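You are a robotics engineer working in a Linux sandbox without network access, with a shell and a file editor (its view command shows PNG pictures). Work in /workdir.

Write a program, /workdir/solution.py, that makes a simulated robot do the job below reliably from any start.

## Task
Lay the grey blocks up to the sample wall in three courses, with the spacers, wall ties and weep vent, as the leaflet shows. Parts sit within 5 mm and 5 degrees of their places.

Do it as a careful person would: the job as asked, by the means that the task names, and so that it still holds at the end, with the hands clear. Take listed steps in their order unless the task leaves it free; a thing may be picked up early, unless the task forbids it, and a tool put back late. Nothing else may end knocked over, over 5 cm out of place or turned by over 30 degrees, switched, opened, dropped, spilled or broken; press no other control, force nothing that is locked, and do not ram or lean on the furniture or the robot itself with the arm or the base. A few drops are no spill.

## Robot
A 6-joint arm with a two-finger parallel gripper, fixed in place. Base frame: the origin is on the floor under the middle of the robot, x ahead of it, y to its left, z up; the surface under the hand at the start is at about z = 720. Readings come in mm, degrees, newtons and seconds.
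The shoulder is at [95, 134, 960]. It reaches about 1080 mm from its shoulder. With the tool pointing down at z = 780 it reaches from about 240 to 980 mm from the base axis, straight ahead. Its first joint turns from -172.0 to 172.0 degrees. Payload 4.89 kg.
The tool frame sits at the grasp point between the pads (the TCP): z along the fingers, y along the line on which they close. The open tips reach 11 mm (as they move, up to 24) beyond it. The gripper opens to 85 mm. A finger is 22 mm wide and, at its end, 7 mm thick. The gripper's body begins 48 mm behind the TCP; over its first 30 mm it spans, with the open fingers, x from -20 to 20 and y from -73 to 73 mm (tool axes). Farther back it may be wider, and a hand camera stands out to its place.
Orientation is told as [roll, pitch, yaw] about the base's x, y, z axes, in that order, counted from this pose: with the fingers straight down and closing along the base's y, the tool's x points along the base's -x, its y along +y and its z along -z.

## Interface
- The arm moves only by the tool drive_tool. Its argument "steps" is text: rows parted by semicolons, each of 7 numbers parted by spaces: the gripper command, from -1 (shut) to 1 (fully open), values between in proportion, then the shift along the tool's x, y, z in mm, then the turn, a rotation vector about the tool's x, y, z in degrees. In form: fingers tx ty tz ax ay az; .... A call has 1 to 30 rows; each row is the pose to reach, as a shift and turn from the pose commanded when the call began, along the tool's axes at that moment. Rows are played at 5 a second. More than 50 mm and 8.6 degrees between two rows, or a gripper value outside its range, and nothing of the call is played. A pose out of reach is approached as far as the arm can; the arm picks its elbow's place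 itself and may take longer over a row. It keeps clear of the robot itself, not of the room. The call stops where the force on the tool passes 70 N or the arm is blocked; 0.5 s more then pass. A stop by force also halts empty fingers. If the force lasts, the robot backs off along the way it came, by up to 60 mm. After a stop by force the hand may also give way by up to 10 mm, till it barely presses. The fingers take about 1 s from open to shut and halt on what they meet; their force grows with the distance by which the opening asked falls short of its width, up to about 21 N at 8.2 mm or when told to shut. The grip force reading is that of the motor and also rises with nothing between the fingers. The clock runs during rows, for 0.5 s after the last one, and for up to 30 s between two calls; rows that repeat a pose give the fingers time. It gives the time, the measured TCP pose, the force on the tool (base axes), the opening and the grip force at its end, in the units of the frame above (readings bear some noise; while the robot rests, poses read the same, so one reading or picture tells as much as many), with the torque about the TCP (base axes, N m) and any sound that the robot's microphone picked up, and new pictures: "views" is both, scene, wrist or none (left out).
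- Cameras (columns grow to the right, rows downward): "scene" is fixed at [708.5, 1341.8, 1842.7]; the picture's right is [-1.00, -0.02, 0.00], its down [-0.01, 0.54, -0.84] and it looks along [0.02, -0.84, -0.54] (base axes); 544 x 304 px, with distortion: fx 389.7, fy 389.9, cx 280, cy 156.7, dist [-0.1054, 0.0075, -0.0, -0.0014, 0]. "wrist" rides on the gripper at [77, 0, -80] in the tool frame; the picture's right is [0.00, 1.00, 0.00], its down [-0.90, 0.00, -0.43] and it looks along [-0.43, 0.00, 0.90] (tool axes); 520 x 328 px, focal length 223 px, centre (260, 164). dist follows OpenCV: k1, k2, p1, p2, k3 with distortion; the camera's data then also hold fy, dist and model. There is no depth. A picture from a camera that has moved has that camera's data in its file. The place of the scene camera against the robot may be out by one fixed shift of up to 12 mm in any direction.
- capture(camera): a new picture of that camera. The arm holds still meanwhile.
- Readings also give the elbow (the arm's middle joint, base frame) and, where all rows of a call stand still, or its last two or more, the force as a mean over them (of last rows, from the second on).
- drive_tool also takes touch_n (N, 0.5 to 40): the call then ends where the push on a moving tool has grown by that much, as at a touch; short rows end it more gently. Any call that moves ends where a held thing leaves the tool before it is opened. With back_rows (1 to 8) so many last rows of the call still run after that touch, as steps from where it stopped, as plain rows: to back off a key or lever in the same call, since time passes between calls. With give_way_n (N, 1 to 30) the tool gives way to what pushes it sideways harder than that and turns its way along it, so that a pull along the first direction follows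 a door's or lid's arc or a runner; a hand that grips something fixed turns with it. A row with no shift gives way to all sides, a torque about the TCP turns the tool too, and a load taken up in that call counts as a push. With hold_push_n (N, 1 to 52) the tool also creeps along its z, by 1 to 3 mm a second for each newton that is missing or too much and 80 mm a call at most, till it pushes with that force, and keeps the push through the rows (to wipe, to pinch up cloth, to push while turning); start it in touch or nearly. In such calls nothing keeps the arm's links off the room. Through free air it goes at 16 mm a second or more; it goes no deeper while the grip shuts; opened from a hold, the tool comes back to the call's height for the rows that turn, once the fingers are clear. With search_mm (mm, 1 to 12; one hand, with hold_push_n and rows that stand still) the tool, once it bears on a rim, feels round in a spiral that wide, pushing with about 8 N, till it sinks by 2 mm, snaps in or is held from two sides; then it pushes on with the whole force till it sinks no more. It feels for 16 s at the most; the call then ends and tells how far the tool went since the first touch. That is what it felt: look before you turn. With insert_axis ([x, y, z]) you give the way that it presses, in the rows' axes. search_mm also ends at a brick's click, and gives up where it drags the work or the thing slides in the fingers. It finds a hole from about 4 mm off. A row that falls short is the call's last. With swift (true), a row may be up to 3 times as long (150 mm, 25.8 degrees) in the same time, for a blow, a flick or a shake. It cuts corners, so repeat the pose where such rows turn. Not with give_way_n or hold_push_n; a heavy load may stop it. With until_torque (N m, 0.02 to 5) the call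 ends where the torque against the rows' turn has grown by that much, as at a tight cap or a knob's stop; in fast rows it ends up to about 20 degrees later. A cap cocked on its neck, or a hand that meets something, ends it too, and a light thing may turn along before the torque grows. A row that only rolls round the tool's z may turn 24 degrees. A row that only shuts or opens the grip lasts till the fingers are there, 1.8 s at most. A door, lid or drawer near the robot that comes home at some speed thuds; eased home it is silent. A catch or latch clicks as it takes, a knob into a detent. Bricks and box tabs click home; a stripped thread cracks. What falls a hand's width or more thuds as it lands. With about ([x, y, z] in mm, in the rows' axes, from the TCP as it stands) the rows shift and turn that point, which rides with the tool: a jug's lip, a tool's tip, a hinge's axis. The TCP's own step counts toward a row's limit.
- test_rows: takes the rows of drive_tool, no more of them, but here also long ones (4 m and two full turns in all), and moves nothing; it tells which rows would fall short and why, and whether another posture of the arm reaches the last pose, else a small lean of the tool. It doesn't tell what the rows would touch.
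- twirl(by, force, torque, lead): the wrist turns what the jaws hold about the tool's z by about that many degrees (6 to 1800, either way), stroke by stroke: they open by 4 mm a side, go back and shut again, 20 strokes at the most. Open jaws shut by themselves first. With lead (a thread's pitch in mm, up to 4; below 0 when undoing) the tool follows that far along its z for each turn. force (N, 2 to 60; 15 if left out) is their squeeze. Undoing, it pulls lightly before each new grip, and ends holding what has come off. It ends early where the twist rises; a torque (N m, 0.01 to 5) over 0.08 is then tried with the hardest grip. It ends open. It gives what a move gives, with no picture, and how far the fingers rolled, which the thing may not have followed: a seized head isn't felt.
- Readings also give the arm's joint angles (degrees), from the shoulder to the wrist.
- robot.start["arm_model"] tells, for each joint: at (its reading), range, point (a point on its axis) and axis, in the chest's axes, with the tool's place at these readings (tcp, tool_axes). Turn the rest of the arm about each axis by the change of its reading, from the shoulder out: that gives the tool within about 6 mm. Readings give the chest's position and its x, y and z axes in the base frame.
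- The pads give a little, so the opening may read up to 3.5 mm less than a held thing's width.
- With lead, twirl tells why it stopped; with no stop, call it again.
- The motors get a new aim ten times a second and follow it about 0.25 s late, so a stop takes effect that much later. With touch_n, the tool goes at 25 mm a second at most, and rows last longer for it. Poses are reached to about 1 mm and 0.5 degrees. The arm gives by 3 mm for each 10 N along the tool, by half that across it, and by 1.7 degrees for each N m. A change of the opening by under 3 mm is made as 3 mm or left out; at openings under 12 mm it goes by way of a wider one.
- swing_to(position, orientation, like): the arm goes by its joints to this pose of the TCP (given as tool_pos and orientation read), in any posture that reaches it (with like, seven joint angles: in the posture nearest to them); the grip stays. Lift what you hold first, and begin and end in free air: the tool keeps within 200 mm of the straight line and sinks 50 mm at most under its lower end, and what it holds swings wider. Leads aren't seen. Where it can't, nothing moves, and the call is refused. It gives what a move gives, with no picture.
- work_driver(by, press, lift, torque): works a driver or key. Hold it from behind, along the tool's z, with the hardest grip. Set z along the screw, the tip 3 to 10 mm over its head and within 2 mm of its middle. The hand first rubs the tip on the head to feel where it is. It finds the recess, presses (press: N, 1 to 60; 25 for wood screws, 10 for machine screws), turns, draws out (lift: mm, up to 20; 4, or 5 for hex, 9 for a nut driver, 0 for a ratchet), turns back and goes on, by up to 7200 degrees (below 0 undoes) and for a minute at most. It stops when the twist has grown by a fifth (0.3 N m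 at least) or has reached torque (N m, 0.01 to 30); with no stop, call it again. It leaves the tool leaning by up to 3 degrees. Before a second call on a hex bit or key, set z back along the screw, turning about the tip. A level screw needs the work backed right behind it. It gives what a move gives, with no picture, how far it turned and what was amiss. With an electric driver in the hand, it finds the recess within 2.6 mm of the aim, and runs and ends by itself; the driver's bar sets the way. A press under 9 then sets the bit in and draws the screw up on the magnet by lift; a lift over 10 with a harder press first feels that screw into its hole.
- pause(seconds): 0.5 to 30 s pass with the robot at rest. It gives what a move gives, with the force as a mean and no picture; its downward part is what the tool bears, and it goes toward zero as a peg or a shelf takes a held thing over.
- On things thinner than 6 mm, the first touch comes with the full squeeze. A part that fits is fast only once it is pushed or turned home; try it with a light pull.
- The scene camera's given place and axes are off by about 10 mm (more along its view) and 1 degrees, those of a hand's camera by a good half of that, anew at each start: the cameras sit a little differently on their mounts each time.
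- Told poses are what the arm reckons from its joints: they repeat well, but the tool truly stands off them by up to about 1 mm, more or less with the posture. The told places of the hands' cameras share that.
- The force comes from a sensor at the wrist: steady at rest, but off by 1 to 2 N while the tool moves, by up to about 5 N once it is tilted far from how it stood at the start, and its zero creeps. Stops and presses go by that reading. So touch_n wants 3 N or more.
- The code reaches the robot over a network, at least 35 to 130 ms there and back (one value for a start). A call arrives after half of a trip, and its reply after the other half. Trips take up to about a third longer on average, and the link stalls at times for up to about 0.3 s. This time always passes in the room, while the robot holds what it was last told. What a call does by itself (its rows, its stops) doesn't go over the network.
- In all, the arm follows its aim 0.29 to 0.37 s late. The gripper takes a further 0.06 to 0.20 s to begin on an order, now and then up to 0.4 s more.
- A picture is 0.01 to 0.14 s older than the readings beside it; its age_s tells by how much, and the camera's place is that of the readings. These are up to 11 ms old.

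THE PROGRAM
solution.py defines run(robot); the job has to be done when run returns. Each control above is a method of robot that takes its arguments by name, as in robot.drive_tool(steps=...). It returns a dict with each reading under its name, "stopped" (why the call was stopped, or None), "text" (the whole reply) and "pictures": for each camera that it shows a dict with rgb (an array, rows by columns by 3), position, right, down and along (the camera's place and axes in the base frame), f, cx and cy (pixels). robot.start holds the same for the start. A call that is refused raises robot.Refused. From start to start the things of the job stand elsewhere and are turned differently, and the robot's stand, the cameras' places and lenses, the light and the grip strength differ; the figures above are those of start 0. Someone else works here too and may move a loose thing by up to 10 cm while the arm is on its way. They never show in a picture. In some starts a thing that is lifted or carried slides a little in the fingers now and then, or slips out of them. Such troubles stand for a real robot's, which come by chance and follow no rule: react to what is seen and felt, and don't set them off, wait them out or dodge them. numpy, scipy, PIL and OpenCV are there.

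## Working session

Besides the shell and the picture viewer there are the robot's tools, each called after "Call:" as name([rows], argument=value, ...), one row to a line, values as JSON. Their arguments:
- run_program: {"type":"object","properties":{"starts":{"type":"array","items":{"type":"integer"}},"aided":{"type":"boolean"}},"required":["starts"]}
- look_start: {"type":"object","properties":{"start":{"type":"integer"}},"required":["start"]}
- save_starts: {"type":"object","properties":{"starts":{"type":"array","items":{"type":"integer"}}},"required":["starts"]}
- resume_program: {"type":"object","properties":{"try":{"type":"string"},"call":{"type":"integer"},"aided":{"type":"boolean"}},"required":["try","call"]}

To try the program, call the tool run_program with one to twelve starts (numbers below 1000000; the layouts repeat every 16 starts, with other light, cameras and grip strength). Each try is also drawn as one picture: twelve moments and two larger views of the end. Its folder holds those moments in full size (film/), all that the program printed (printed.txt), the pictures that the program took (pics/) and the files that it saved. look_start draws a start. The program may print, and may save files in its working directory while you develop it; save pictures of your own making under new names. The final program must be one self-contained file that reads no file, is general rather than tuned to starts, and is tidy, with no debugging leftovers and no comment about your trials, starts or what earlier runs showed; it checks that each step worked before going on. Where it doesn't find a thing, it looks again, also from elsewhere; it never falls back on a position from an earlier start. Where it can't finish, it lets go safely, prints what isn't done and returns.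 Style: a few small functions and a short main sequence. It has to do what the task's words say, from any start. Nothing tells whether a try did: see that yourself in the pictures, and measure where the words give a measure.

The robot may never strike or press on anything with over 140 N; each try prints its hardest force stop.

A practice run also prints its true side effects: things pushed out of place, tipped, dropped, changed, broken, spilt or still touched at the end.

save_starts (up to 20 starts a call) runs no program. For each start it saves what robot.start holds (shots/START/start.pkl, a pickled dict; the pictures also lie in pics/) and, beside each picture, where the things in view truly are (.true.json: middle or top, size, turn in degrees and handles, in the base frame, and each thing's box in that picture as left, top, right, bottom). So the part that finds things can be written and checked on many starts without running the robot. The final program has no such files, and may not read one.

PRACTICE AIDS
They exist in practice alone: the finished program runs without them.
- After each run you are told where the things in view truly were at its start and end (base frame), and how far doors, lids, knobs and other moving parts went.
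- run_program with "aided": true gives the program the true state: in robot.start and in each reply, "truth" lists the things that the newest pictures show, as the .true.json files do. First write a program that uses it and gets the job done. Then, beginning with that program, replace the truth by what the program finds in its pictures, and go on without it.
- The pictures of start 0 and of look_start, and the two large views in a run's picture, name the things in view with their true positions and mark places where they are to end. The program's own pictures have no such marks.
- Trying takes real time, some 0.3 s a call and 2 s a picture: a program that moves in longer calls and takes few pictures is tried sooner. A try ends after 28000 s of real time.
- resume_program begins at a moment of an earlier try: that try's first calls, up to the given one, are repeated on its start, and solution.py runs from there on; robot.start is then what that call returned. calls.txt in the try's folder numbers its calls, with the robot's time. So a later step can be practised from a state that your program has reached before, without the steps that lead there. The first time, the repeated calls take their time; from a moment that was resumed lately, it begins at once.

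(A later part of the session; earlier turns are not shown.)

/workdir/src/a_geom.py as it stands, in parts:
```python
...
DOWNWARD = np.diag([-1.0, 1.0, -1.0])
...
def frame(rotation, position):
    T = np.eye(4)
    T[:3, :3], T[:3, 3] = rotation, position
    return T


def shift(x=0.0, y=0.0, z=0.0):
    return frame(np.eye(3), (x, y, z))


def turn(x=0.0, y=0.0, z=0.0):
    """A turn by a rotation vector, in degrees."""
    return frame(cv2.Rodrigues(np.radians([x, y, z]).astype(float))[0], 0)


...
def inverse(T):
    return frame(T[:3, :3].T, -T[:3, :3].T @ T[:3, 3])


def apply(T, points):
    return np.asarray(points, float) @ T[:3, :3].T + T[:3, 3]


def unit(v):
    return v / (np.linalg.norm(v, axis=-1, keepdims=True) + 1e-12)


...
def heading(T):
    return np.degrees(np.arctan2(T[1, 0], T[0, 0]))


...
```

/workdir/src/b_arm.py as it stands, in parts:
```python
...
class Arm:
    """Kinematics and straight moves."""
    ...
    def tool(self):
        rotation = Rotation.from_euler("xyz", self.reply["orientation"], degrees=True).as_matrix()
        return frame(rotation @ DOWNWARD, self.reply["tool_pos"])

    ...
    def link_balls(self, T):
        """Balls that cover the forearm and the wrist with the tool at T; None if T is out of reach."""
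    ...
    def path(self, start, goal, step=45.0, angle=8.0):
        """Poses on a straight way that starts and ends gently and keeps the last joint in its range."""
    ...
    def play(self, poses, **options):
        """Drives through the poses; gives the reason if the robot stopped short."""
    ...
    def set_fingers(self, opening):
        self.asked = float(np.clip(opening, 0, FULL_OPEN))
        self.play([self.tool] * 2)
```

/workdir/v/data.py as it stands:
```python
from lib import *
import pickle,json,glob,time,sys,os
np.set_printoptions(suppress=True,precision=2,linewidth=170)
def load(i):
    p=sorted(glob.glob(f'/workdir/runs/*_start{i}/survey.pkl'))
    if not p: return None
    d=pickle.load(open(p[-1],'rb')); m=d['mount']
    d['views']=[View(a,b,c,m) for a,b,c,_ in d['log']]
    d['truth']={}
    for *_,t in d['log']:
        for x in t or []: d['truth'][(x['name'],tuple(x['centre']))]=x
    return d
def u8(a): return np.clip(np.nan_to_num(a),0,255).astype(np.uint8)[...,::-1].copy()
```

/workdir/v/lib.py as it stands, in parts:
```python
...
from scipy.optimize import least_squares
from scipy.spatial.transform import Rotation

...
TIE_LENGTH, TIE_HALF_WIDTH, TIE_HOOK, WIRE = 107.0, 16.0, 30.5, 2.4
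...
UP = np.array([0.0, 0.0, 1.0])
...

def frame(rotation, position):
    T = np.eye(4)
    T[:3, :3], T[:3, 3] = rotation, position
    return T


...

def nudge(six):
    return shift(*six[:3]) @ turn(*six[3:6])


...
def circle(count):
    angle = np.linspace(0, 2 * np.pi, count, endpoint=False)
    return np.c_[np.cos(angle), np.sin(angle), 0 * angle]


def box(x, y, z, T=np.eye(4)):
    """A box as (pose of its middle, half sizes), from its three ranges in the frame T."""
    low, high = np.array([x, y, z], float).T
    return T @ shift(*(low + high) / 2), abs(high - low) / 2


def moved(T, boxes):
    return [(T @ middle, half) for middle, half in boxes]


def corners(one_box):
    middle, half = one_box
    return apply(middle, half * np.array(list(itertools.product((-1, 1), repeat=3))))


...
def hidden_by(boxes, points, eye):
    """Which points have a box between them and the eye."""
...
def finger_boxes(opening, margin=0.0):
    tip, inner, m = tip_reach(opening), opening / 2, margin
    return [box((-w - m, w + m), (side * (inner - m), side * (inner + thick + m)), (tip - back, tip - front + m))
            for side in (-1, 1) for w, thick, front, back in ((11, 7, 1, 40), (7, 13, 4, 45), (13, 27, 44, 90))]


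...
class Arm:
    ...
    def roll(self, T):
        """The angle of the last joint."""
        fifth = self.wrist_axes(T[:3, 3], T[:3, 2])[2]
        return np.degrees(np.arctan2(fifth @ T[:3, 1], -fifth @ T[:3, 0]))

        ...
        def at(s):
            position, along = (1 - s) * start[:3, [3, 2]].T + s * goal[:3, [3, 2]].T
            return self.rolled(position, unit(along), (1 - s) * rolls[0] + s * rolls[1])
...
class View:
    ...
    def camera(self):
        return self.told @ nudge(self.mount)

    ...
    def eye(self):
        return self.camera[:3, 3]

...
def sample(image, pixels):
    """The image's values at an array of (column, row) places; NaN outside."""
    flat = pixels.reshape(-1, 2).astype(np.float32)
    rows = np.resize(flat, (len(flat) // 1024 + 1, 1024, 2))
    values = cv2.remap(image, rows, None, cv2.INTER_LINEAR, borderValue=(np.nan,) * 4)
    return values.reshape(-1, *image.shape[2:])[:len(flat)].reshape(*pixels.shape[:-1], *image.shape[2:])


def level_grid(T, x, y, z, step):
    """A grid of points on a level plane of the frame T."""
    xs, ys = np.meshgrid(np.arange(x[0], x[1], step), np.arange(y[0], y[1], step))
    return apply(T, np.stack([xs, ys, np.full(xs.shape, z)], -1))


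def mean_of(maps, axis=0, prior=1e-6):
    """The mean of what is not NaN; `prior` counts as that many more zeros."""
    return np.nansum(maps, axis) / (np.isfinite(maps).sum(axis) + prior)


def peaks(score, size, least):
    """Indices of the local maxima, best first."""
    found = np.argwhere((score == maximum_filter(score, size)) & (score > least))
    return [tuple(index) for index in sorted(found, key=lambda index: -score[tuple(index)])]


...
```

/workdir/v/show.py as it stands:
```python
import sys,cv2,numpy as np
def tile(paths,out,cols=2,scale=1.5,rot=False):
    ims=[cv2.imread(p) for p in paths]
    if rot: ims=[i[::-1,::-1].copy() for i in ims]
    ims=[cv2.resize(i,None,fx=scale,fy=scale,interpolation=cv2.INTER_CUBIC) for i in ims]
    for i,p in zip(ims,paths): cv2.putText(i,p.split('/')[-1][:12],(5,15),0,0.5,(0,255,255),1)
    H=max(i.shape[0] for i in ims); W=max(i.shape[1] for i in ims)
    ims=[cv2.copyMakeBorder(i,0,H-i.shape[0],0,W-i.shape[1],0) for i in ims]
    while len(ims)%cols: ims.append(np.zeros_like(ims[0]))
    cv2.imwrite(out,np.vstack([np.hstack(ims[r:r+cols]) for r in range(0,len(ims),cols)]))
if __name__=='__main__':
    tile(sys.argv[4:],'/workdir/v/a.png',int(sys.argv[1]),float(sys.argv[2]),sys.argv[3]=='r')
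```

View /workdir/v/a.png

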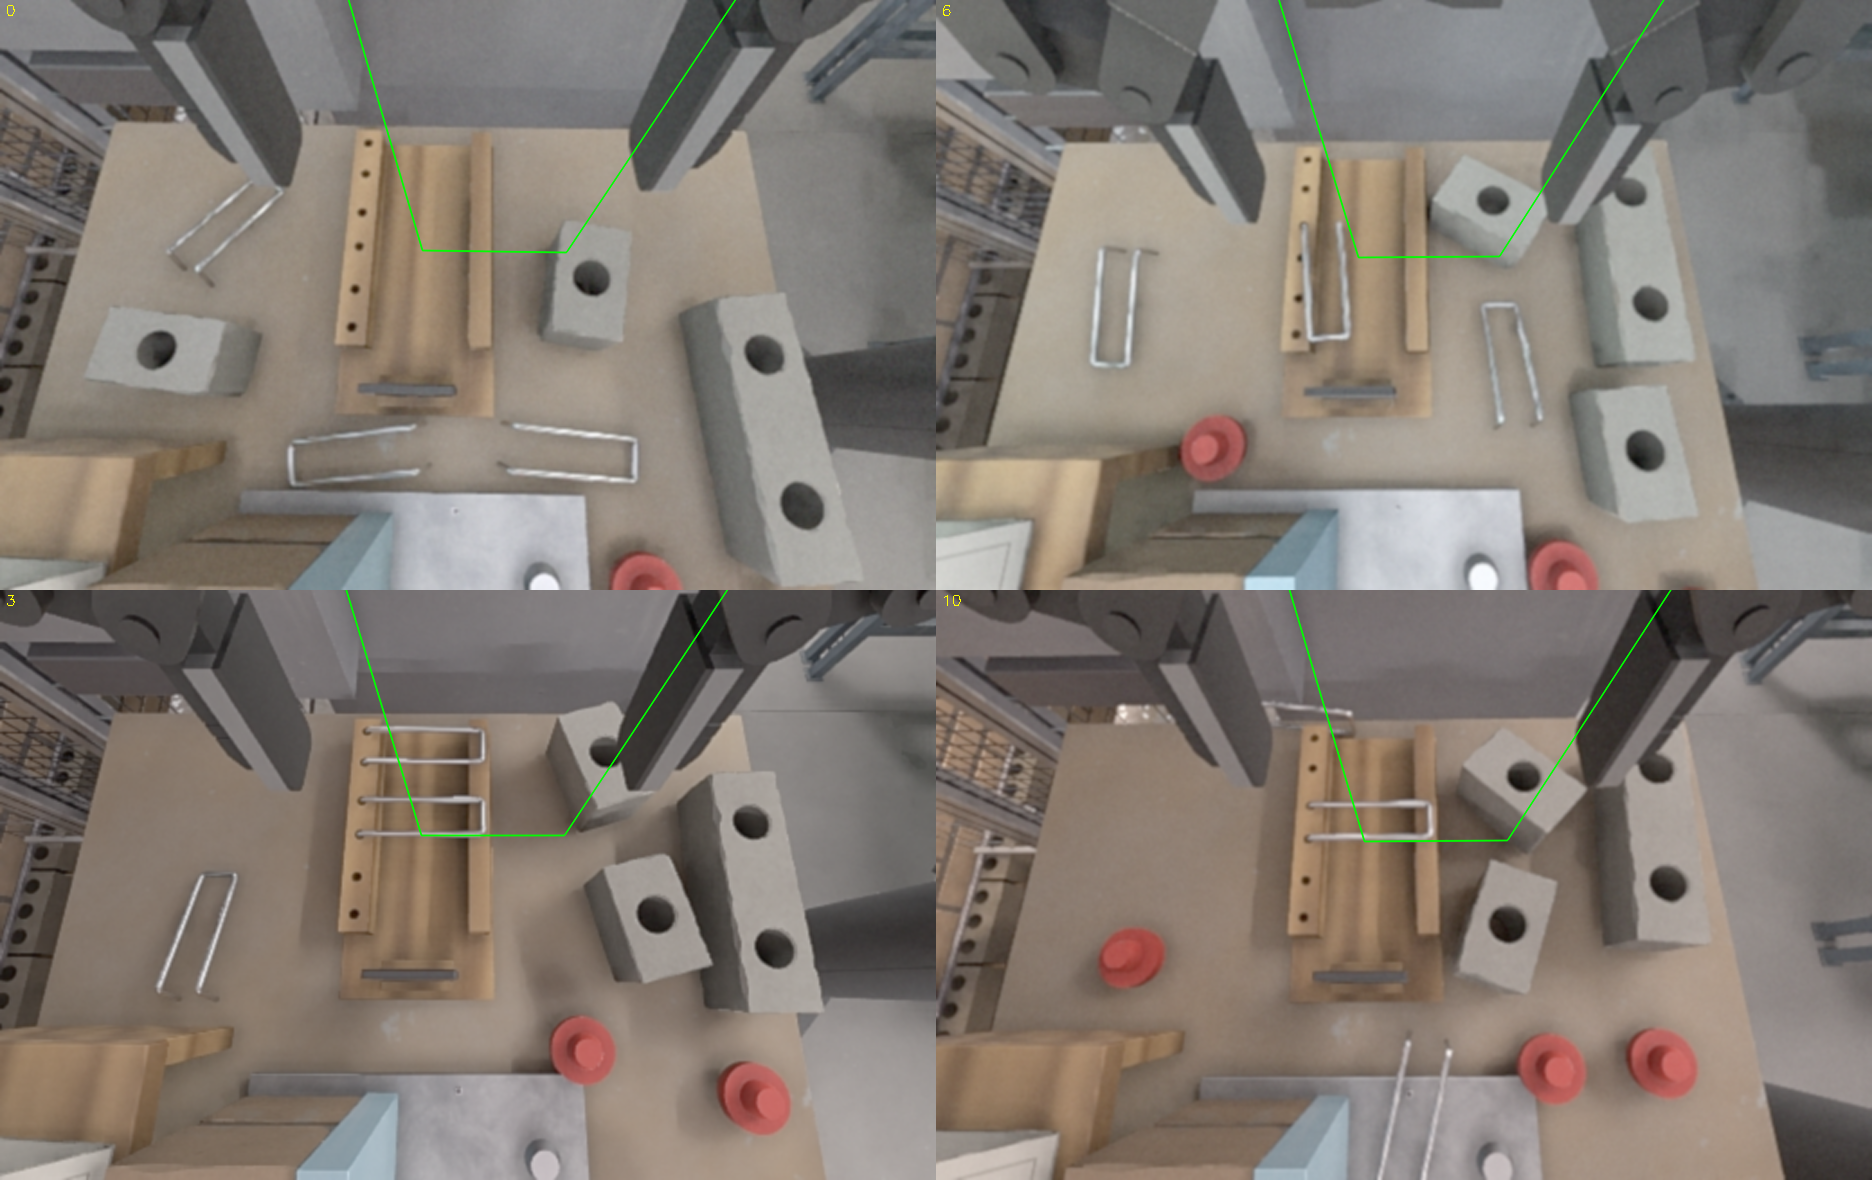

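```bash
cd /workdir/src; cat > dev_phys.py <<'EOF'


def run(robot):
    np.set_printoptions(suppress=True,precision=1,linewidth=170)
    arm=Arm(robot)
    wall=shift(650.1,-232.3,720)@turn(z=-135)
    D=frame(DOWNWARD,0)
    def go(T,**o):
        p=arm.path(arm.tool,T); s=arm.play(p+p[-1:],**o)
        if s: print('  stopped',s[:70])
        return s
    def where(name,near):
        r=robot.capture(camera='wrist')
        c=[t for t in r['truth'] if t['name']==name]
        t=min(c,key=lambda t:np.linalg.norm(np.array(t['centre'])-near))
        print('   truth',apply(inverse(wall),t['centre']),t['yaw']+135,t['tilt']); return t
    def show(s): r=arm.reply; print(s,apply(inverse(wall),arm.tool[:3,3]),'F',np.array(r['ft_force'])@wall[:3,:3],'T',r['torque'],'open',r['opening'],r['grip_force'],'t',r['time_s'])
    arm.set_fingers(0)
    for v,z in ((-100,130),(60,130),(60,300),(215,130)):
        T=wall@shift(480,v,z)@turn(y=-60)@D
        print(arm.link_balls(T) is None)
        go(wall@shift(440,v,300)@turn(y=-60)@D); go(T); robot.capture(camera='wrist')
        go(wall@shift(700,v,z)@turn(y=-60)@D,touch_n=4); show(f'cabinet {v} {z}'); robot.capture(camera='wrist')
        print('   tip u', apply(inverse(wall)@arm.tool,[[-11,0,24.5],[11,0,24.5]]))
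        go(T)
    go(wall@shift(300,0,300)@D); arm.set_fingers(85)
    go(wall@shift(-200,0,300)@turn(z=180)@D)
    c=np.array([1089,-139,748.])
    B=shift(*c[:2],720)@turn(z=45)
    for sg in (1,-1):
        G=B@shift(-70,0,43)@turn(x=sg*30)@turn(y=0)@turn(z=180)@D
        if arm.link_balls(G) is not None: break
    print(sg)
    go(wall@shift(-310,100,280)@frame((inverse(wall)@G)[:3,:3],0))
    go(G@shift(z=-110)); where('slim block',c); go(G); show('at'); where('slim block',c)
    arm.set_fingers(0); show('shut'); where('slim block',c)
    grip=inverse(B)@G
    p=apply(B,[-70,0,0]); q=apply(B,[45,0,0]); poses=[]
    for k in range(4):
        p=p-wall[:3,1]*15; q=p+115*unit(q-p)
        B2=shift(*p)@turn(z=np.degrees(np.arctan2(*(q-p)[1::-1])))@shift(70)
        poses.append(B2@grip)
    print(arm.play(poses+poses[-1:])); show('dragged'); print('   expect',apply(inverse(wall),B2[:3,3]),heading(B2)-45+0); where('slim block',c)
    arm.set_fingers(85); where('slim block',c)
    go(arm.tool@shift(z=-110)); where('slim block',c)
EOF
cat a_geom.py b_arm.py c_view.py dev_phys.py > ../solution.py
```

```text
(no output)
```

Call:
run_program(starts=[0], aided=true)

```text
start 0: the program ran to its end; ended at 79 s after 41 calls; force stops 0; side effects: none; picture: runs/008_start0/film.png
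truly, at the start (base frame, mm): slim block middle [863.0, 157.0, 748.0], turned -138.0 degrees; slim block middle [344.0, -306.0, 748.0], turned -131.0 degrees; joint spacer middle [760.0, -39.0, 739.0], turned -144.0 degrees; joint spacer middle [726.0, 66.0, 739.0], turned -127.0 degrees; joint spacer middle [638.0, -1.0, 739.0], turned -152.0 degrees; joint spacer middle [661.0, -106.0, 739.0], turned -27.0 degrees; slim half block middle [358.0, -473.0, 748.0], turned -145.0 degrees; slim block middle [919.0, 70.0, 748.0], turned -131.0 degrees; slim half block middle [631.0, -660.0, 748.0], turned -52.0 degrees; joint spacer middle [557.0, -119.0, 739.0], turned 19.0 degrees; joint spacer middle [492.0, -289.0, 739.0], turned -48.0 degrees; joint spacer middle [444.0, -202.0, 739.0], turned -43.0 degrees; joint spacer middle [582.0, -229.0, 739.0], turned -107.0 degrees; slim block middle [984.0, -15.0, 748.0], turned -131.0 degrees; slim block middle [1089.0, -139.0, 748.0], turned -135.0 degrees; wall tie middle [460.0, -387.0, 723.0], turned -141.0 degrees
truly, at the end (base frame, mm): slim block middle [863.0, 157.0, 748.0], turned -138.0 degrees; slim block middle [344.0, -306.0, 748.0], turned -131.0 degrees; joint spacer middle [760.0, -39.0, 739.0], turned -144.0 degrees; joint spacer middle [726.0, 66.0, 739.0], turned -127.0 degrees; joint spacer middle [638.0, -1.0, 739.0], turned -152.0 degrees; joint spacer middle [661.0, -106.0, 739.0], turned -27.0 degrees; slim block middle [919.0, 70.0, 748.0], turned -131.0 degrees; joint spacer middle [557.0, -119.0, 739.0], turned 19.0 degrees; joint spacer middle [492.0, -289.0, 739.0], turned -48.0 degrees; joint spacer middle [444.0, -202.0, 739.0], turned -43.0 degrees; joint spacer middle [582.0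, -229.0, 739.0], turned -107.0 degrees; slim block middle [978.0, -6.0, 748.0], turned -138.0 degrees; slim block middle [1175.0, -125.0, 748.0], turned -137.0 degrees; wall tie middle [460.0, -387.0, 723.0], turned -141.0 degrees; weep vent middle [516.0, -509.0, 756.0], turned -135.0 degrees; leaflet middle [895.0, -469.0, 973.0], turned -137.0 degrees
False
  stopped stopped in row 4: the force on the tool changed by as much as was aske
cabinet -100 130 [619.1 -99.6 130.4] F [ 0.6 -0.3 -2.8] T [-0.16, 0.12, 0.01] open 0.0 16.7 t 15.5
   tip u [[ 645.8 -100.   127.5]
 [ 634.7  -99.1  108.5]]
False
  stopped stopped in row 4: the force on the tool changed by as much as was aske
cabinet 60 130 [619.1  60.2 130.2] F [ 0.8 -0.1 -3.1] T [-0.11, 0.07, 0.04] open 0.0 16.8 t 28.2
   tip u [[645.8  59.8 127.5]
 [634.8  60.6 108.4]]
False
  stopped stopped in row 4: the force on the tool changed by as much as was aske
cabinet 60 300 [619.2  60.  300.8] F [ 0.6 -0.1 -3.7] T [-0.23, 0.17, 0.06] open 0.0 16.6 t 39.7
   tip u [[645.9  59.6 298.1]
 [635.   60.3 279.1]]
False
  stopped stopped in row 3: the force on the tool changed by as much as was aske
cabinet 215 130 [543.1 214.5 130.3] F [ 1.4 -0.3 -3.4] T [-0.18, 0.08, 0.09] open 0.0 16.6 t 49.3
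   tip u [[569.9 214.3 127.7]
 [558.9 214.7 108.6]]
-1
   truth [-376.3  244.4   28. ] 0.0 0
at [-305.8  244.2   43. ] F [0.3 0.6 0.9] T [0.09, 0.1, 0.04] open 85.1 0.1 t 70.8
   truth [-447.   295.3   28. ] -2.0 0
shut [-305.8  244.1   43. ] F [0.2 0.6 1.1] T [0.09, 0.12, 0.03] open 0.0 15.2 t 73.1
   truth [-447.   295.3   28. ] -2.0 0
None
dragged [-306.6  184.6   43.8] F [-0.1  1.2 -0.7] T [0.04, 0.1, -0.04] open 0.0 15.3 t 74.9
   expect [-368.   217.5    0. ] -28.24200057498395
   truth [-447.   295.3   28. ] -2.0 0
   truth [-447.   295.3   28. ] -2.0 0
   truth [-447.   295.3   28. ] -2.0 0
```

```bash
cd /workdir; cat runs/008_start0/printed.txt | cut -c1-220 | head -70; cd v;  python3 show.py 3 1.0 r $(ls ../runs/008_start0/pics/*wrist.png | tail -n +2)
```

```text
False
  stopped stopped in row 4: the force on the tool changed by as much as was aske
cabinet -100 130 [619.1 -99.6 130.4] F [ 0.6 -0.3 -2.8] T [-0.16, 0.12, 0.01] open 0.0 16.7 t 15.5
   tip u [[ 645.8 -100.   127.5]
 [ 634.7  -99.1  108.5]]
False
  stopped stopped in row 4: the force on the tool changed by as much as was aske
cabinet 60 130 [619.1  60.2 130.2] F [ 0.8 -0.1 -3.1] T [-0.11, 0.07, 0.04] open 0.0 16.8 t 28.2
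   tip u [[645.8  59.8 127.5]
 [634.8  60.6 108.4]]
False
  stopped stopped in row 4: the force on the tool changed by as much as was aske
cabinet 60 300 [619.2  60.  300.8] F [ 0.6 -0.1 -3.7] T [-0.23, 0.17, 0.06] open 0.0 16.6 t 39.7
   tip u [[645.9  59.6 298.1]
 [635.   60.3 279.1]]
False
  stopped stopped in row 3: the force on the tool changed by as much as was aske
cabinet 215 130 [543.1 214.5 130.3] F [ 1.4 -0.3 -3.4] T [-0.18, 0.08, 0.09] open 0.0 16.6 t 49.3
   tip u [[569.9 214.3 127.7]
 [558.9 214.7 108.6]]
-1
   truth [-376.3  244.4   28. ] 0.0 0
at [-305.8  244.2   43. ] F [0.3 0.6 0.9] T [0.09, 0.1, 0.04] open 85.1 0.1 t 70.8
   truth [-447.   295.3   28. ] -2.0 0
shut [-305.8  244.1   43. ] F [0.2 0.6 1.1] T [0.09, 0.12, 0.03] open 0.0 15.2 t 73.1
   truth [-447.   295.3   28. ] -2.0 0
None
dragged [-306.6  184.6   43.8] F [-0.1  1.2 -0.7] T [0.04, 0.1, -0.04] open 0.0 15.3 t 74.9
   expect [-368.   217.5    0. ] -28.24200057498395
   truth [-447.   295.3   28. ] -2.0 0
   truth [-447.   295.3   28. ] -2.0 0
   truth [-447.   295.3   28. ] -2.0 0
```

View /workdir/v/a.png

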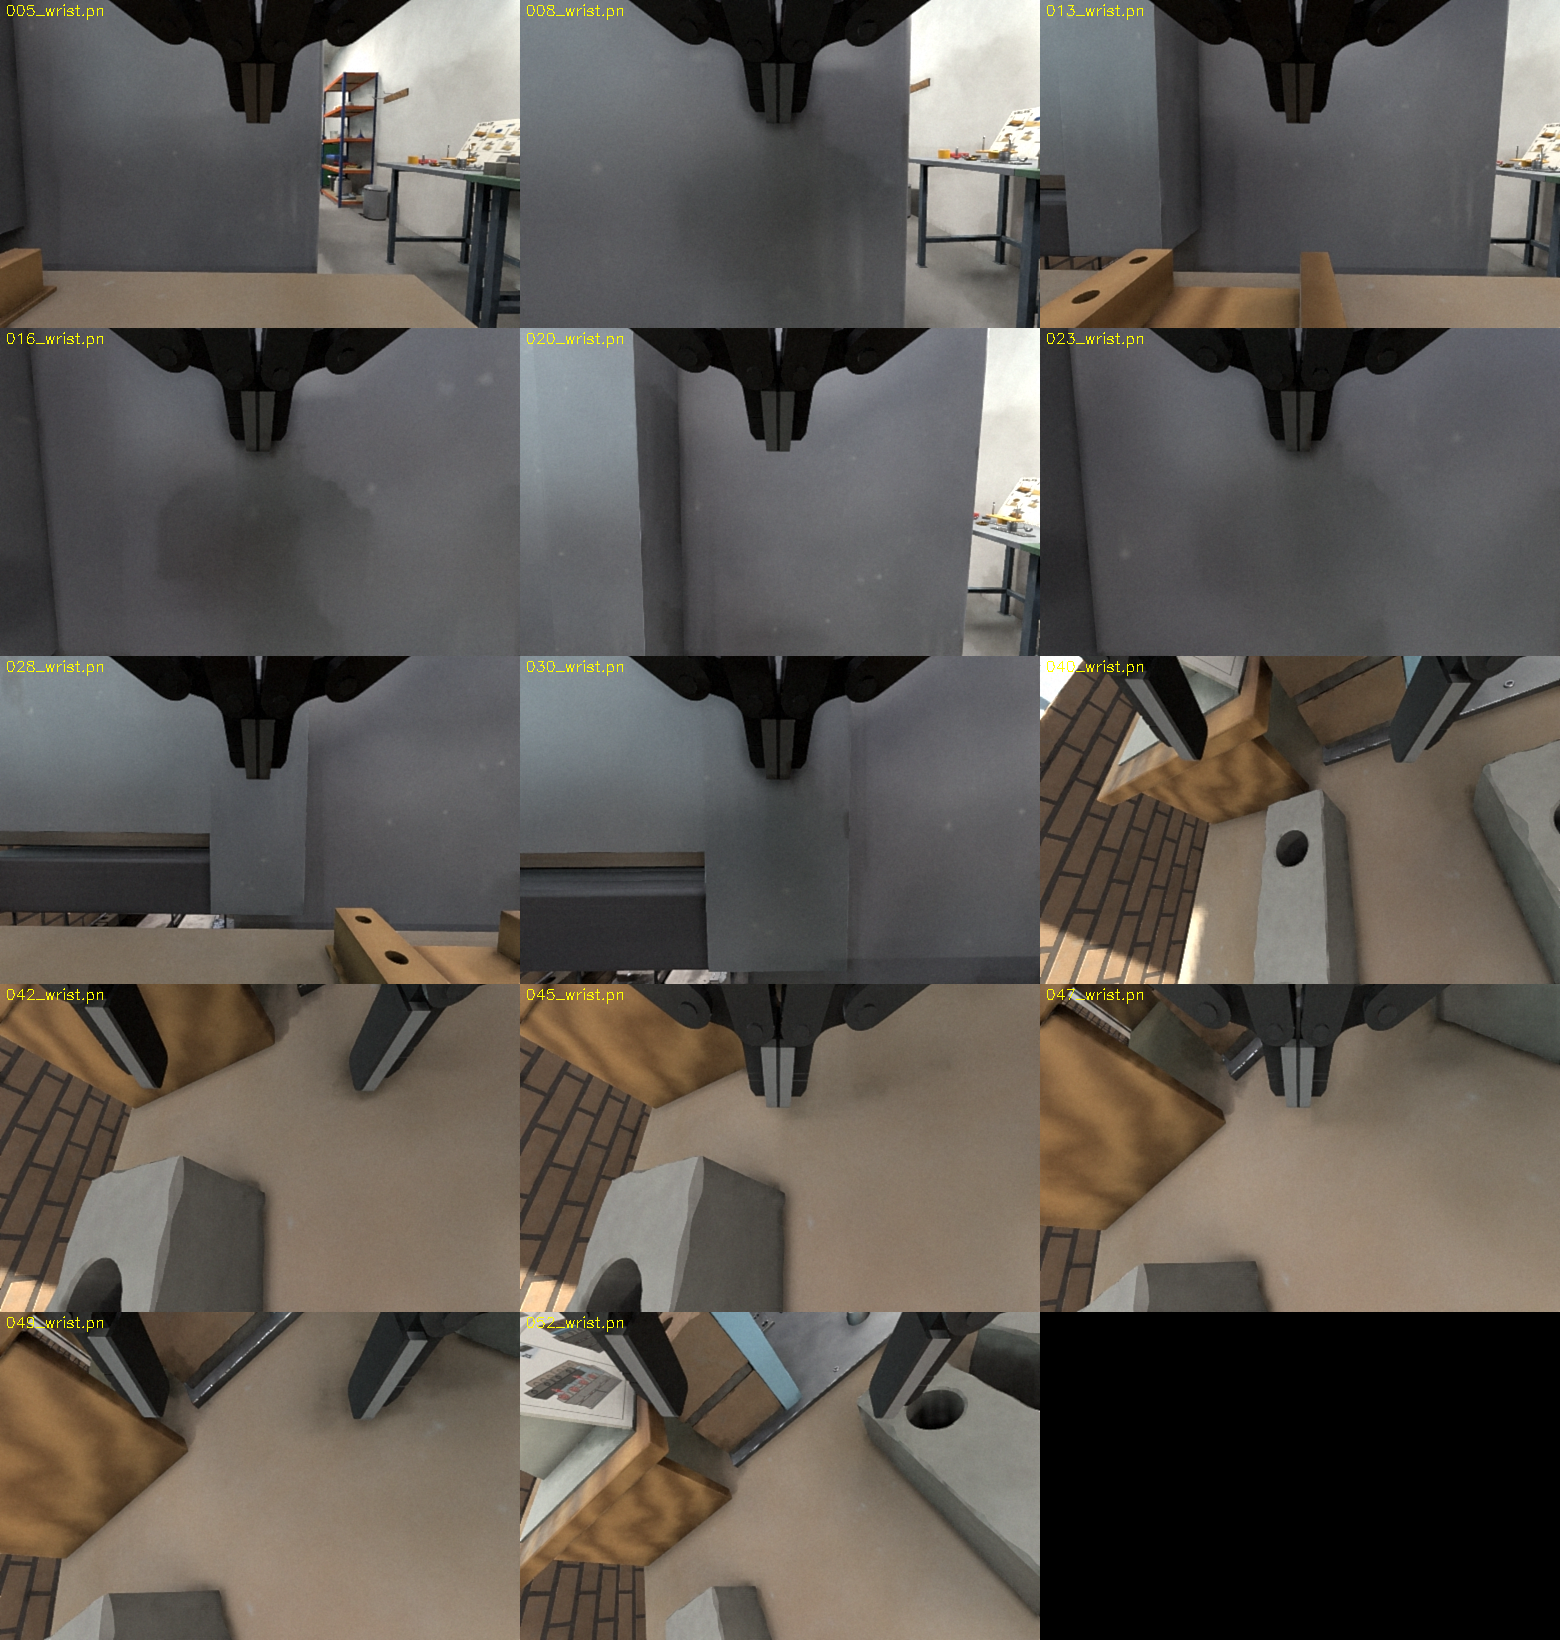

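```bash
cd /workdir/v; python3 show.py 3 1.25 r ../runs/003_start0/pics/0{05,10,15,20,25,30,35,40,45,50,55}_wrist.png
```

```text
(no output)
```

View /workdir/v/a.png

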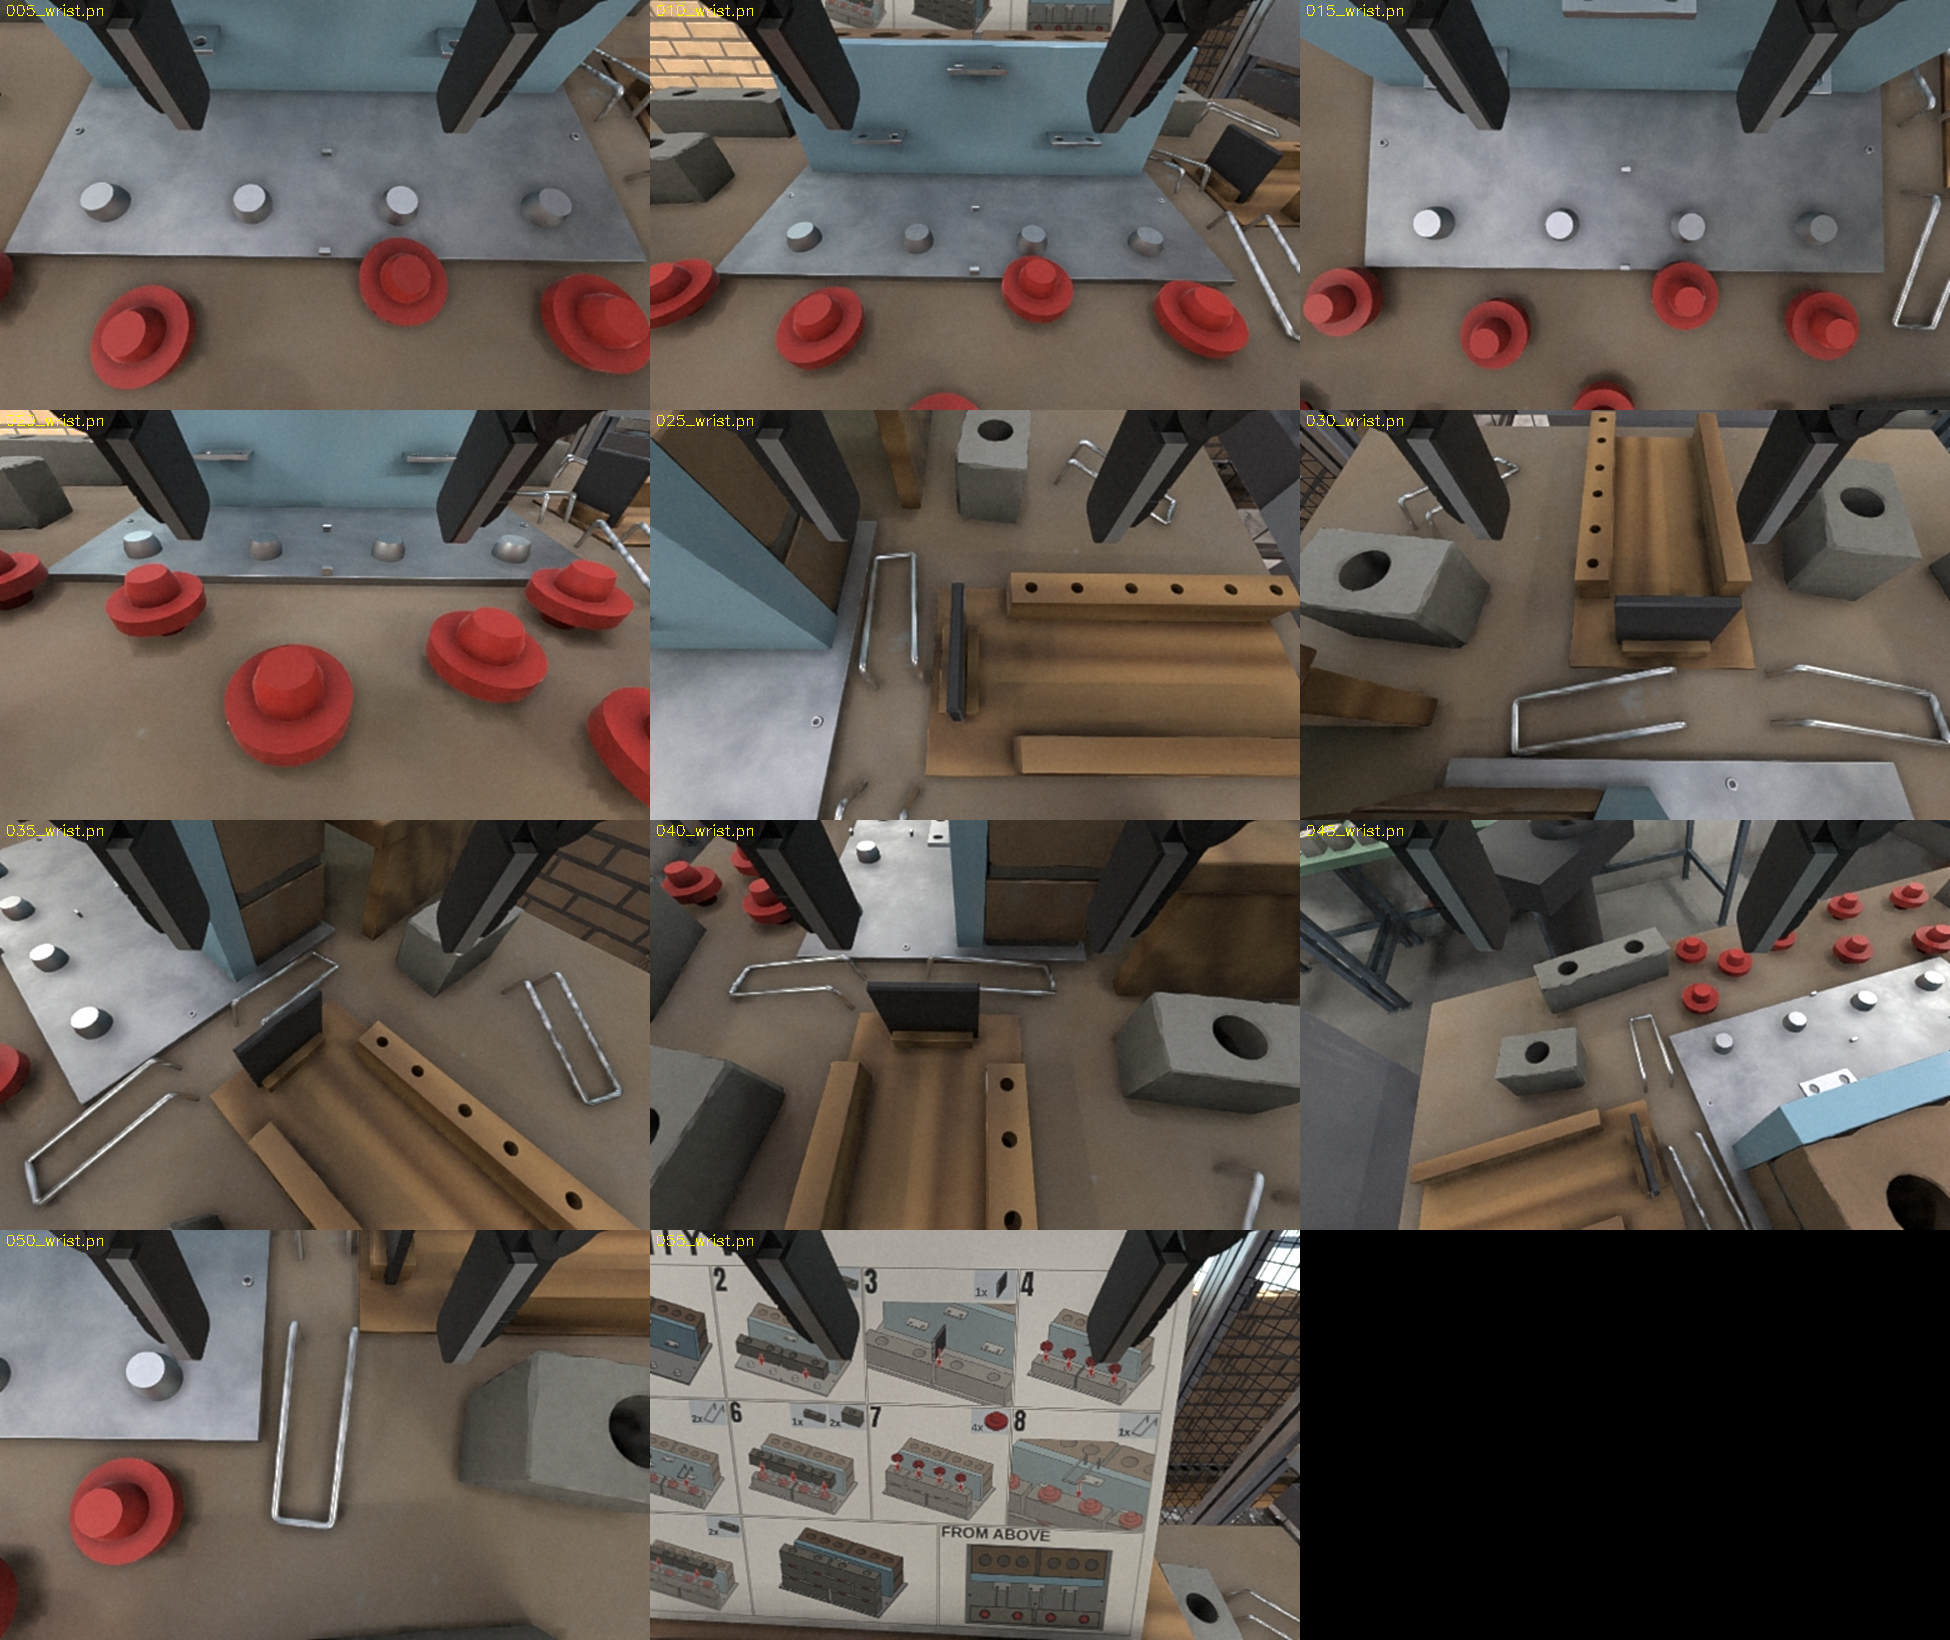

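```bash
cd /workdir; cp -r src src_old; cp v/lib.py v/lib_old.py; cd src
cat > c_view.py <<'EOF'

# ---------------------------------------------------------------- pictures

class View:
    """A picture of the hand's camera; `mount` corrects the camera's told pose."""

    def __init__(self, picture, tool, opening, mount):
        self.shot, self.tool, self.fields = (picture, tool, opening), tool, {}
        self.told = frame(np.c_[picture["right"], picture["down"], picture["along"]], picture["position"])
        self.camera = self.told @ nudge(mount)
        self.eye = self.camera[:3, 3]
        self.focal, self.centre = picture["f"], np.array([picture["cx"], picture["cy"]]) - 0.5
        fingers = np.zeros(picture["rgb"].shape[:2], np.uint8)
        for finger in moved(tool, finger_boxes(opening)):
            cv2.fillConvexPoly(fingers, cv2.convexHull(self.project(corners(finger)).astype(np.int32)), 1)
        self.rgb = picture["rgb"].astype(np.float32)
        self.rgb[fingers > 0] = np.nan

    def project(self, points):
        local = apply(inverse(self.camera), points)
        return local[..., :2] / np.maximum(local[..., 2:], 1) * self.focal + self.centre

    def colours(self, points):
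        return sample(self.rgb, self.project(points))

    def field(self, blur):
        if blur not in self.fields:
            self.fields[blur] = smoothed(self.field(0), blur) if blur else edge_field(self.rgb)
        return self.fields[blur]

    def rectified(self, grid, blockers):
        """The picture on a grid of points; NaN where they are hidden or seen too flat."""
        coarse = grid[::4, ::4]
        hidden = hidden_by(blockers, coarse.reshape(-1, 3), self.eye).reshape(coarse.shape[:2])
        hidden |= unit(self.eye - coarse)[..., 2] < 0.5
        colours = self.colours(grid)
        colours[cv2.resize(hidden.astype(np.float32), grid.shape[1::-1]) > 0.2] = np.nan
        return colours


def sample(image, pixels):
    """The image's values at an array of (column, row) places; NaN outside."""
    flat = pixels.reshape(-1, 2).astype(np.float32)
    rows = np.resize(flat, (len(flat) // 1024 + 1, 1024, 2))
    values = cv2.remap(image, rows, None, cv2.INTER_LINEAR, borderValue=(np.nan,) * 4)
    return values.reshape(-1, *image.shape[2:])[:len(flat)].reshape(*pixels.shape[:-1], *image.shape[2:])


def smoothed(image, blur):
    """A blurred image that keeps its NaN to themselves."""
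    known = cv2.GaussianBlur(np.isfinite(image).astype(np.float32), (0, 0), blur)
    return cv2.GaussianBlur(np.nan_to_num(image), (0, 0), blur) / np.maximum(known, 1e-3) + 0 * image


def mean_of(values, axis=0, prior=1e-6):
    """The mean of what is not NaN; `prior` counts as that many more zeros."""
    return np.nansum(values, axis) / (np.isfinite(values).sum(axis) + prior)


def peaks(score, size, least):
    """Indices of the local maxima, best first."""
    found = np.argwhere((score == maximum_filter(score, size)) & (score > least))
    return sorted(map(tuple, found), key=lambda index: -score[index])


def edge_field(rgb):
    """Edges as vectors with twice the angle of their normal; a clear edge has length 1 in any light."""
    rgb = smoothed(rgb, 0.7)
    dx, dy = cv2.Sobel(rgb, -1, 1, 0) / 8, cv2.Sobel(rgb, -1, 0, 1) / 8
    size = np.sqrt((dx * dx + dy * dy).sum(2)) + 1e-3
    scale = size * (cv2.dilate(np.nan_to_num(size), np.ones((5, 5))) + 1 + 0.015 * rgb.mean(2))
    return np.dstack([(dx * dx - dy * dy).sum(2) / scale, 2 * (dx * dy).sum(2) / scale])


def doubled(tangents):
    """What the edge field shows where an edge runs along these tangents."""
    x, y = tangents[..., 0], tangents[..., 1]
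    return np.stack([y * y - x * x, -2 * x * y], -1)


def level_grid(T, x, y, z, step):
    """A grid of points on a level plane of the frame T."""
    xs, ys = np.meshgrid(np.arange(x[0], x[1], step), np.arange(y[0], y[1], step))
    return apply(T, np.stack([xs, ys, np.full(xs.shape, z)], -1))


# ---------------------------------------------------------------- finding shapes by their edges
# An edge sample is a row of: point, tangent, the normals of the two faces that meet there, and how far
# the edge is seen beside the point (the two sides of a wire).

def segment(a, b, face_a=UP, face_b=UP, spacing=6.0, beside=0.0):
    a, b = np.array(a, float), np.array(b, float)
    count = max(1, round(np.linalg.norm(b - a) / spacing))
    points = a + np.outer((np.arange(count) + 0.5) / count, b - a)
    return np.hstack([points, np.tile(np.r_[unit(b - a), face_a, face_b, beside], (count, 1))])


def wire(a, b, spacing=6.0):
    return np.vstack([segment(a, b, 0 * UP, 0 * UP, spacing, beside) for beside in (-WIRE, WIRE)])


def ring(middle, radius, count=24, face=UP, outer=False):
    out, face = circle(count), np.tile(face, (count, 1))
    return np.c_[middle + radius * out, np.cross(UP, out), face, out if outer else face, np.zeros(count)]


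def rectangle(x, y, z, spacing=6.0):
    points = [(x[0], y[0], z), (x[1], y[0], z), (x[1], y[1], z), (x[0], y[1], z)]
    return np.vstack([segment(a, b, spacing=spacing) for a, b in zip(points, points[1:] + points[:1])])


def outline(one_box, spacing=6.0):
    """All twelve edges of a box."""
    middle, half = one_box[0][:3, 3], one_box[1]
    axes = [np.roll(np.eye(3), k, 0) for k in range(3)]
    return np.vstack([segment(middle + half * (i * b + j * c - a), middle + half * (i * b + j * c + a),
                              i * b, j * c, spacing) for a, b, c in axes for i in (-1, 1) for j in (-1, 1)])


def visible(view, edges, T, blockers):
    """The edge samples that face the camera and have nothing before them."""
    points = apply(T, edges[:, :3])
    to_eye = unit(view.eye - points) @ T[:3, :3]
    facing = np.maximum((to_eye * edges[:, 6:9]).sum(1), (to_eye * edges[:, 9:12]).sum(1)) > 0.1
    facing |= edges[:, 12] != 0
    facing &= abs((to_eye * edges[:, 3:6]).sum(1)) < 0.95
    return edges[facing & ~hidden_by(blockers, points, view.eye)]


def evidence(view, edges, poses, blur=0):
    """How well the picture shows each edge sample (columns) at each of the poses (rows); NaN if unseen."""
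    local = (inverse(view.camera) @ poses).astype(np.float32)
    edges, rotations = edges.astype(np.float32), local[:, :3, :3].transpose(0, 2, 1)
    points, tangents = edges[:, :3] @ rotations + local[:, None, :3, 3], edges[:, 3:6] @ rotations
    depth = np.maximum(points[..., 2:], 1)
    rays = points[..., :2] / depth
    along = unit(tangents[..., :2] - rays * tangents[..., 2:])
    rays += along[..., ::-1] * np.float32([1, -1]) * edges[:, 12:] / depth
    return (sample(view.field(blur), rays * view.focal + view.centre) * doubled(along)).sum(-1)


def quality(views, edges, T, blockers=()):
    """How clearly the edges are there, from 0 to about 0.8."""
    values = [evidence(view, visible(view, edges, T, blockers), T[None])[0] for view in views]
    return mean_of(np.concatenate(values), prior=0.05 * len(edges))


def refine(views, edges, T, spread, blockers=(), pivot=np.eye(4), blurs=(3, 1.5, 0)):
    """The pose near T that the pictures show best. `spread` is the doubt in the six freedoms of the pivot."""
    seen = [(view, visible(view, edges, T, blockers)) for view in views]
    random = np.random.default_rng(0)
    mean, scatter = np.zeros(6), np.diag(np.array(spread, float))
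    freedoms = np.count_nonzero(spread)
    for blur in np.repeat(blurs, 2 + freedoms // 2):
        steps = mean + random.standard_normal((30 * freedoms, len(scatter))) @ scatter
        poses = T @ pivot @ nudges(steps) @ inverse(pivot)
        score = sum(np.nan_to_num(evidence(view, some, poses, blur), nan=0.1).sum(1) for view, some in seen)
        best = steps[np.argsort(-score)[:5 * freedoms]]
        scatter = np.linalg.qr(np.vstack([(best - mean) * np.sqrt(0.9 / len(best)), 0.3 * scatter]), "r")
        mean = best.mean(0)
    return T @ pivot @ nudge(mean) @ inverse(pivot)


def correlate(field, edges, step, yaws):
    """For each place of a level edge field: how well a flat outline fits there, and at which heading."""
    field = np.nan_to_num(field) @ np.complex64([1, -1j])
    reach = int(np.linalg.norm(edges[:, :2], axis=1).max() / step) + 2
    scores = []
    for yaw in yaws:
        kernel, T = np.zeros((2 * reach + 1,) * 2, np.complex64), turn(z=yaw)
        columns, rows = np.rint(reach - apply(T, edges[:, :3])[:, :2] / step).astype(int).T
        np.add.at(kernel, (rows, columns), doubled(apply(T, edges[:, 3:6])) @ [1, 1j] / len(edges))
        scores.append(fftconvolve(field, kernel, "same").real)
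    return np.max(scores, 0), np.array(yaws)[np.argmax(scores, 0)]


def spot(views, edges, area, yaws, count, blockers=(), step=2.5):
    """Likely poses, in an area (frame, x range, y range), of a thing with this flat outline on its top."""
    T, x, y = area
    grid = level_grid(T, x, y, np.median(edges[:, 2]), step)
    field = mean_of([edge_field(view.rectified(grid, blockers)) for view in views], prior=0.3)
    score, yaw = correlate(smoothed(field.astype(np.float32), 1), edges, step, yaws)
    return [T @ shift(x[0] + step * column, y[0] + step * row) @ turn(z=yaw[row, column])
            for row, column in peaks(score, 15, 0.05)[:count]]
EOF
python3 - <<'EOF'
s=open('a_geom.py').read()
s=s.replace('''def nudge(six):
    return shift(*six[:3]) @ turn(*six[3:6])
''','''def nudges(rows):
    """Poses from rows of three shifts and a rotation vector."""
    poses = np.tile(np.eye(4), (len(rows), 1, 1))
    poses[:, :3, :3], poses[:, :3, 3] = Rotation.from_rotvec(rows[:, 3:], degrees=True).as_matrix(), rows[:, :3]
    return poses


def nudge(six):
    return nudges(np.array([six], float))[0]
''').replace("from scipy.spatial.transform","from scipy.signal import fftconvolve\nfrom scipy.spatial.transform")
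open('a_geom.py','w').write(s)
EOF
cat a_geom.py b_arm.py c_view.py > ../v/lib.py
cd ../v; cat > t1.py <<'EOF'
from reach import *
FULL=np.vstack([rectangle((-96.85,96.85),(-28,28),57.15,8),ring((-50.8,0,57.15),14),ring((50.8,0,57.15),14)])
HALF=np.vstack([rectangle((-46,46),(-28,28),57.15,6),ring((0,0,57.15),14)])
BIG=[box((-198.5,198.5),(113,230),(0,145)),box((-253,253),(260,480),(0,135)),box((-215,215),(0,10),(0,330),shift(0,250,128)@turn(x=-24))]
for i in map(int,sys.argv[1:]):
    d=load(i); w=d['wall']; V=d['views'][-10:]; bl=moved(w,BIG); tr=list(d['truth'].values())
    for name,E in (('slim block',FULL),('slim half block',HALF)):
        t=time.time(); c=spot(V,E,(w,(-580,580),(-250,440)),range(0,180,4),8,bl); t1=time.time()-t
        out=[]
        for T in c:
            T=refine(V,E,T,(2,2,0,0,0,2),bl,blurs=(1.5,0)); q=quality(V,E,T,bl)
            m=min([x for x in tr if x['name']==name],key=lambda x:np.linalg.norm(np.array(x['centre'][:2])-T[:2,3]))
            e=np.linalg.norm(np.array(m['centre'][:2])-T[:2,3])
            out.append(f"{q:.2f}"+(f"({e:.1f},{(heading(T)-m['yaw']+90)%180-90:.1f})" if e<8 else ''))
        print(i,name,f'{t1:.1f} {time.time()-t:.1f}s',' '.join(out))
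EOF
python3 t1.py 0 1 2 3 4 5 6 7 8 9 10 11 13 14 15
```

```text
Traceback (most recent call last):
  File "/workdir/v/t1.py", line 1, in <module>
    from reach import *
  File "/workdir/v/reach.py", line 10, in <module>
    FIX=wall_boxes()+[box((-253,253),(232,480),(0,135)),box((-215,215),(0,10),(0,330),shift(0,250,128)@turn(x=-24)),box((-553,553),(-225,422),(-30,0))]
        ^^^^^^^^^^
NameError: name 'wall_boxes' is not defined
```

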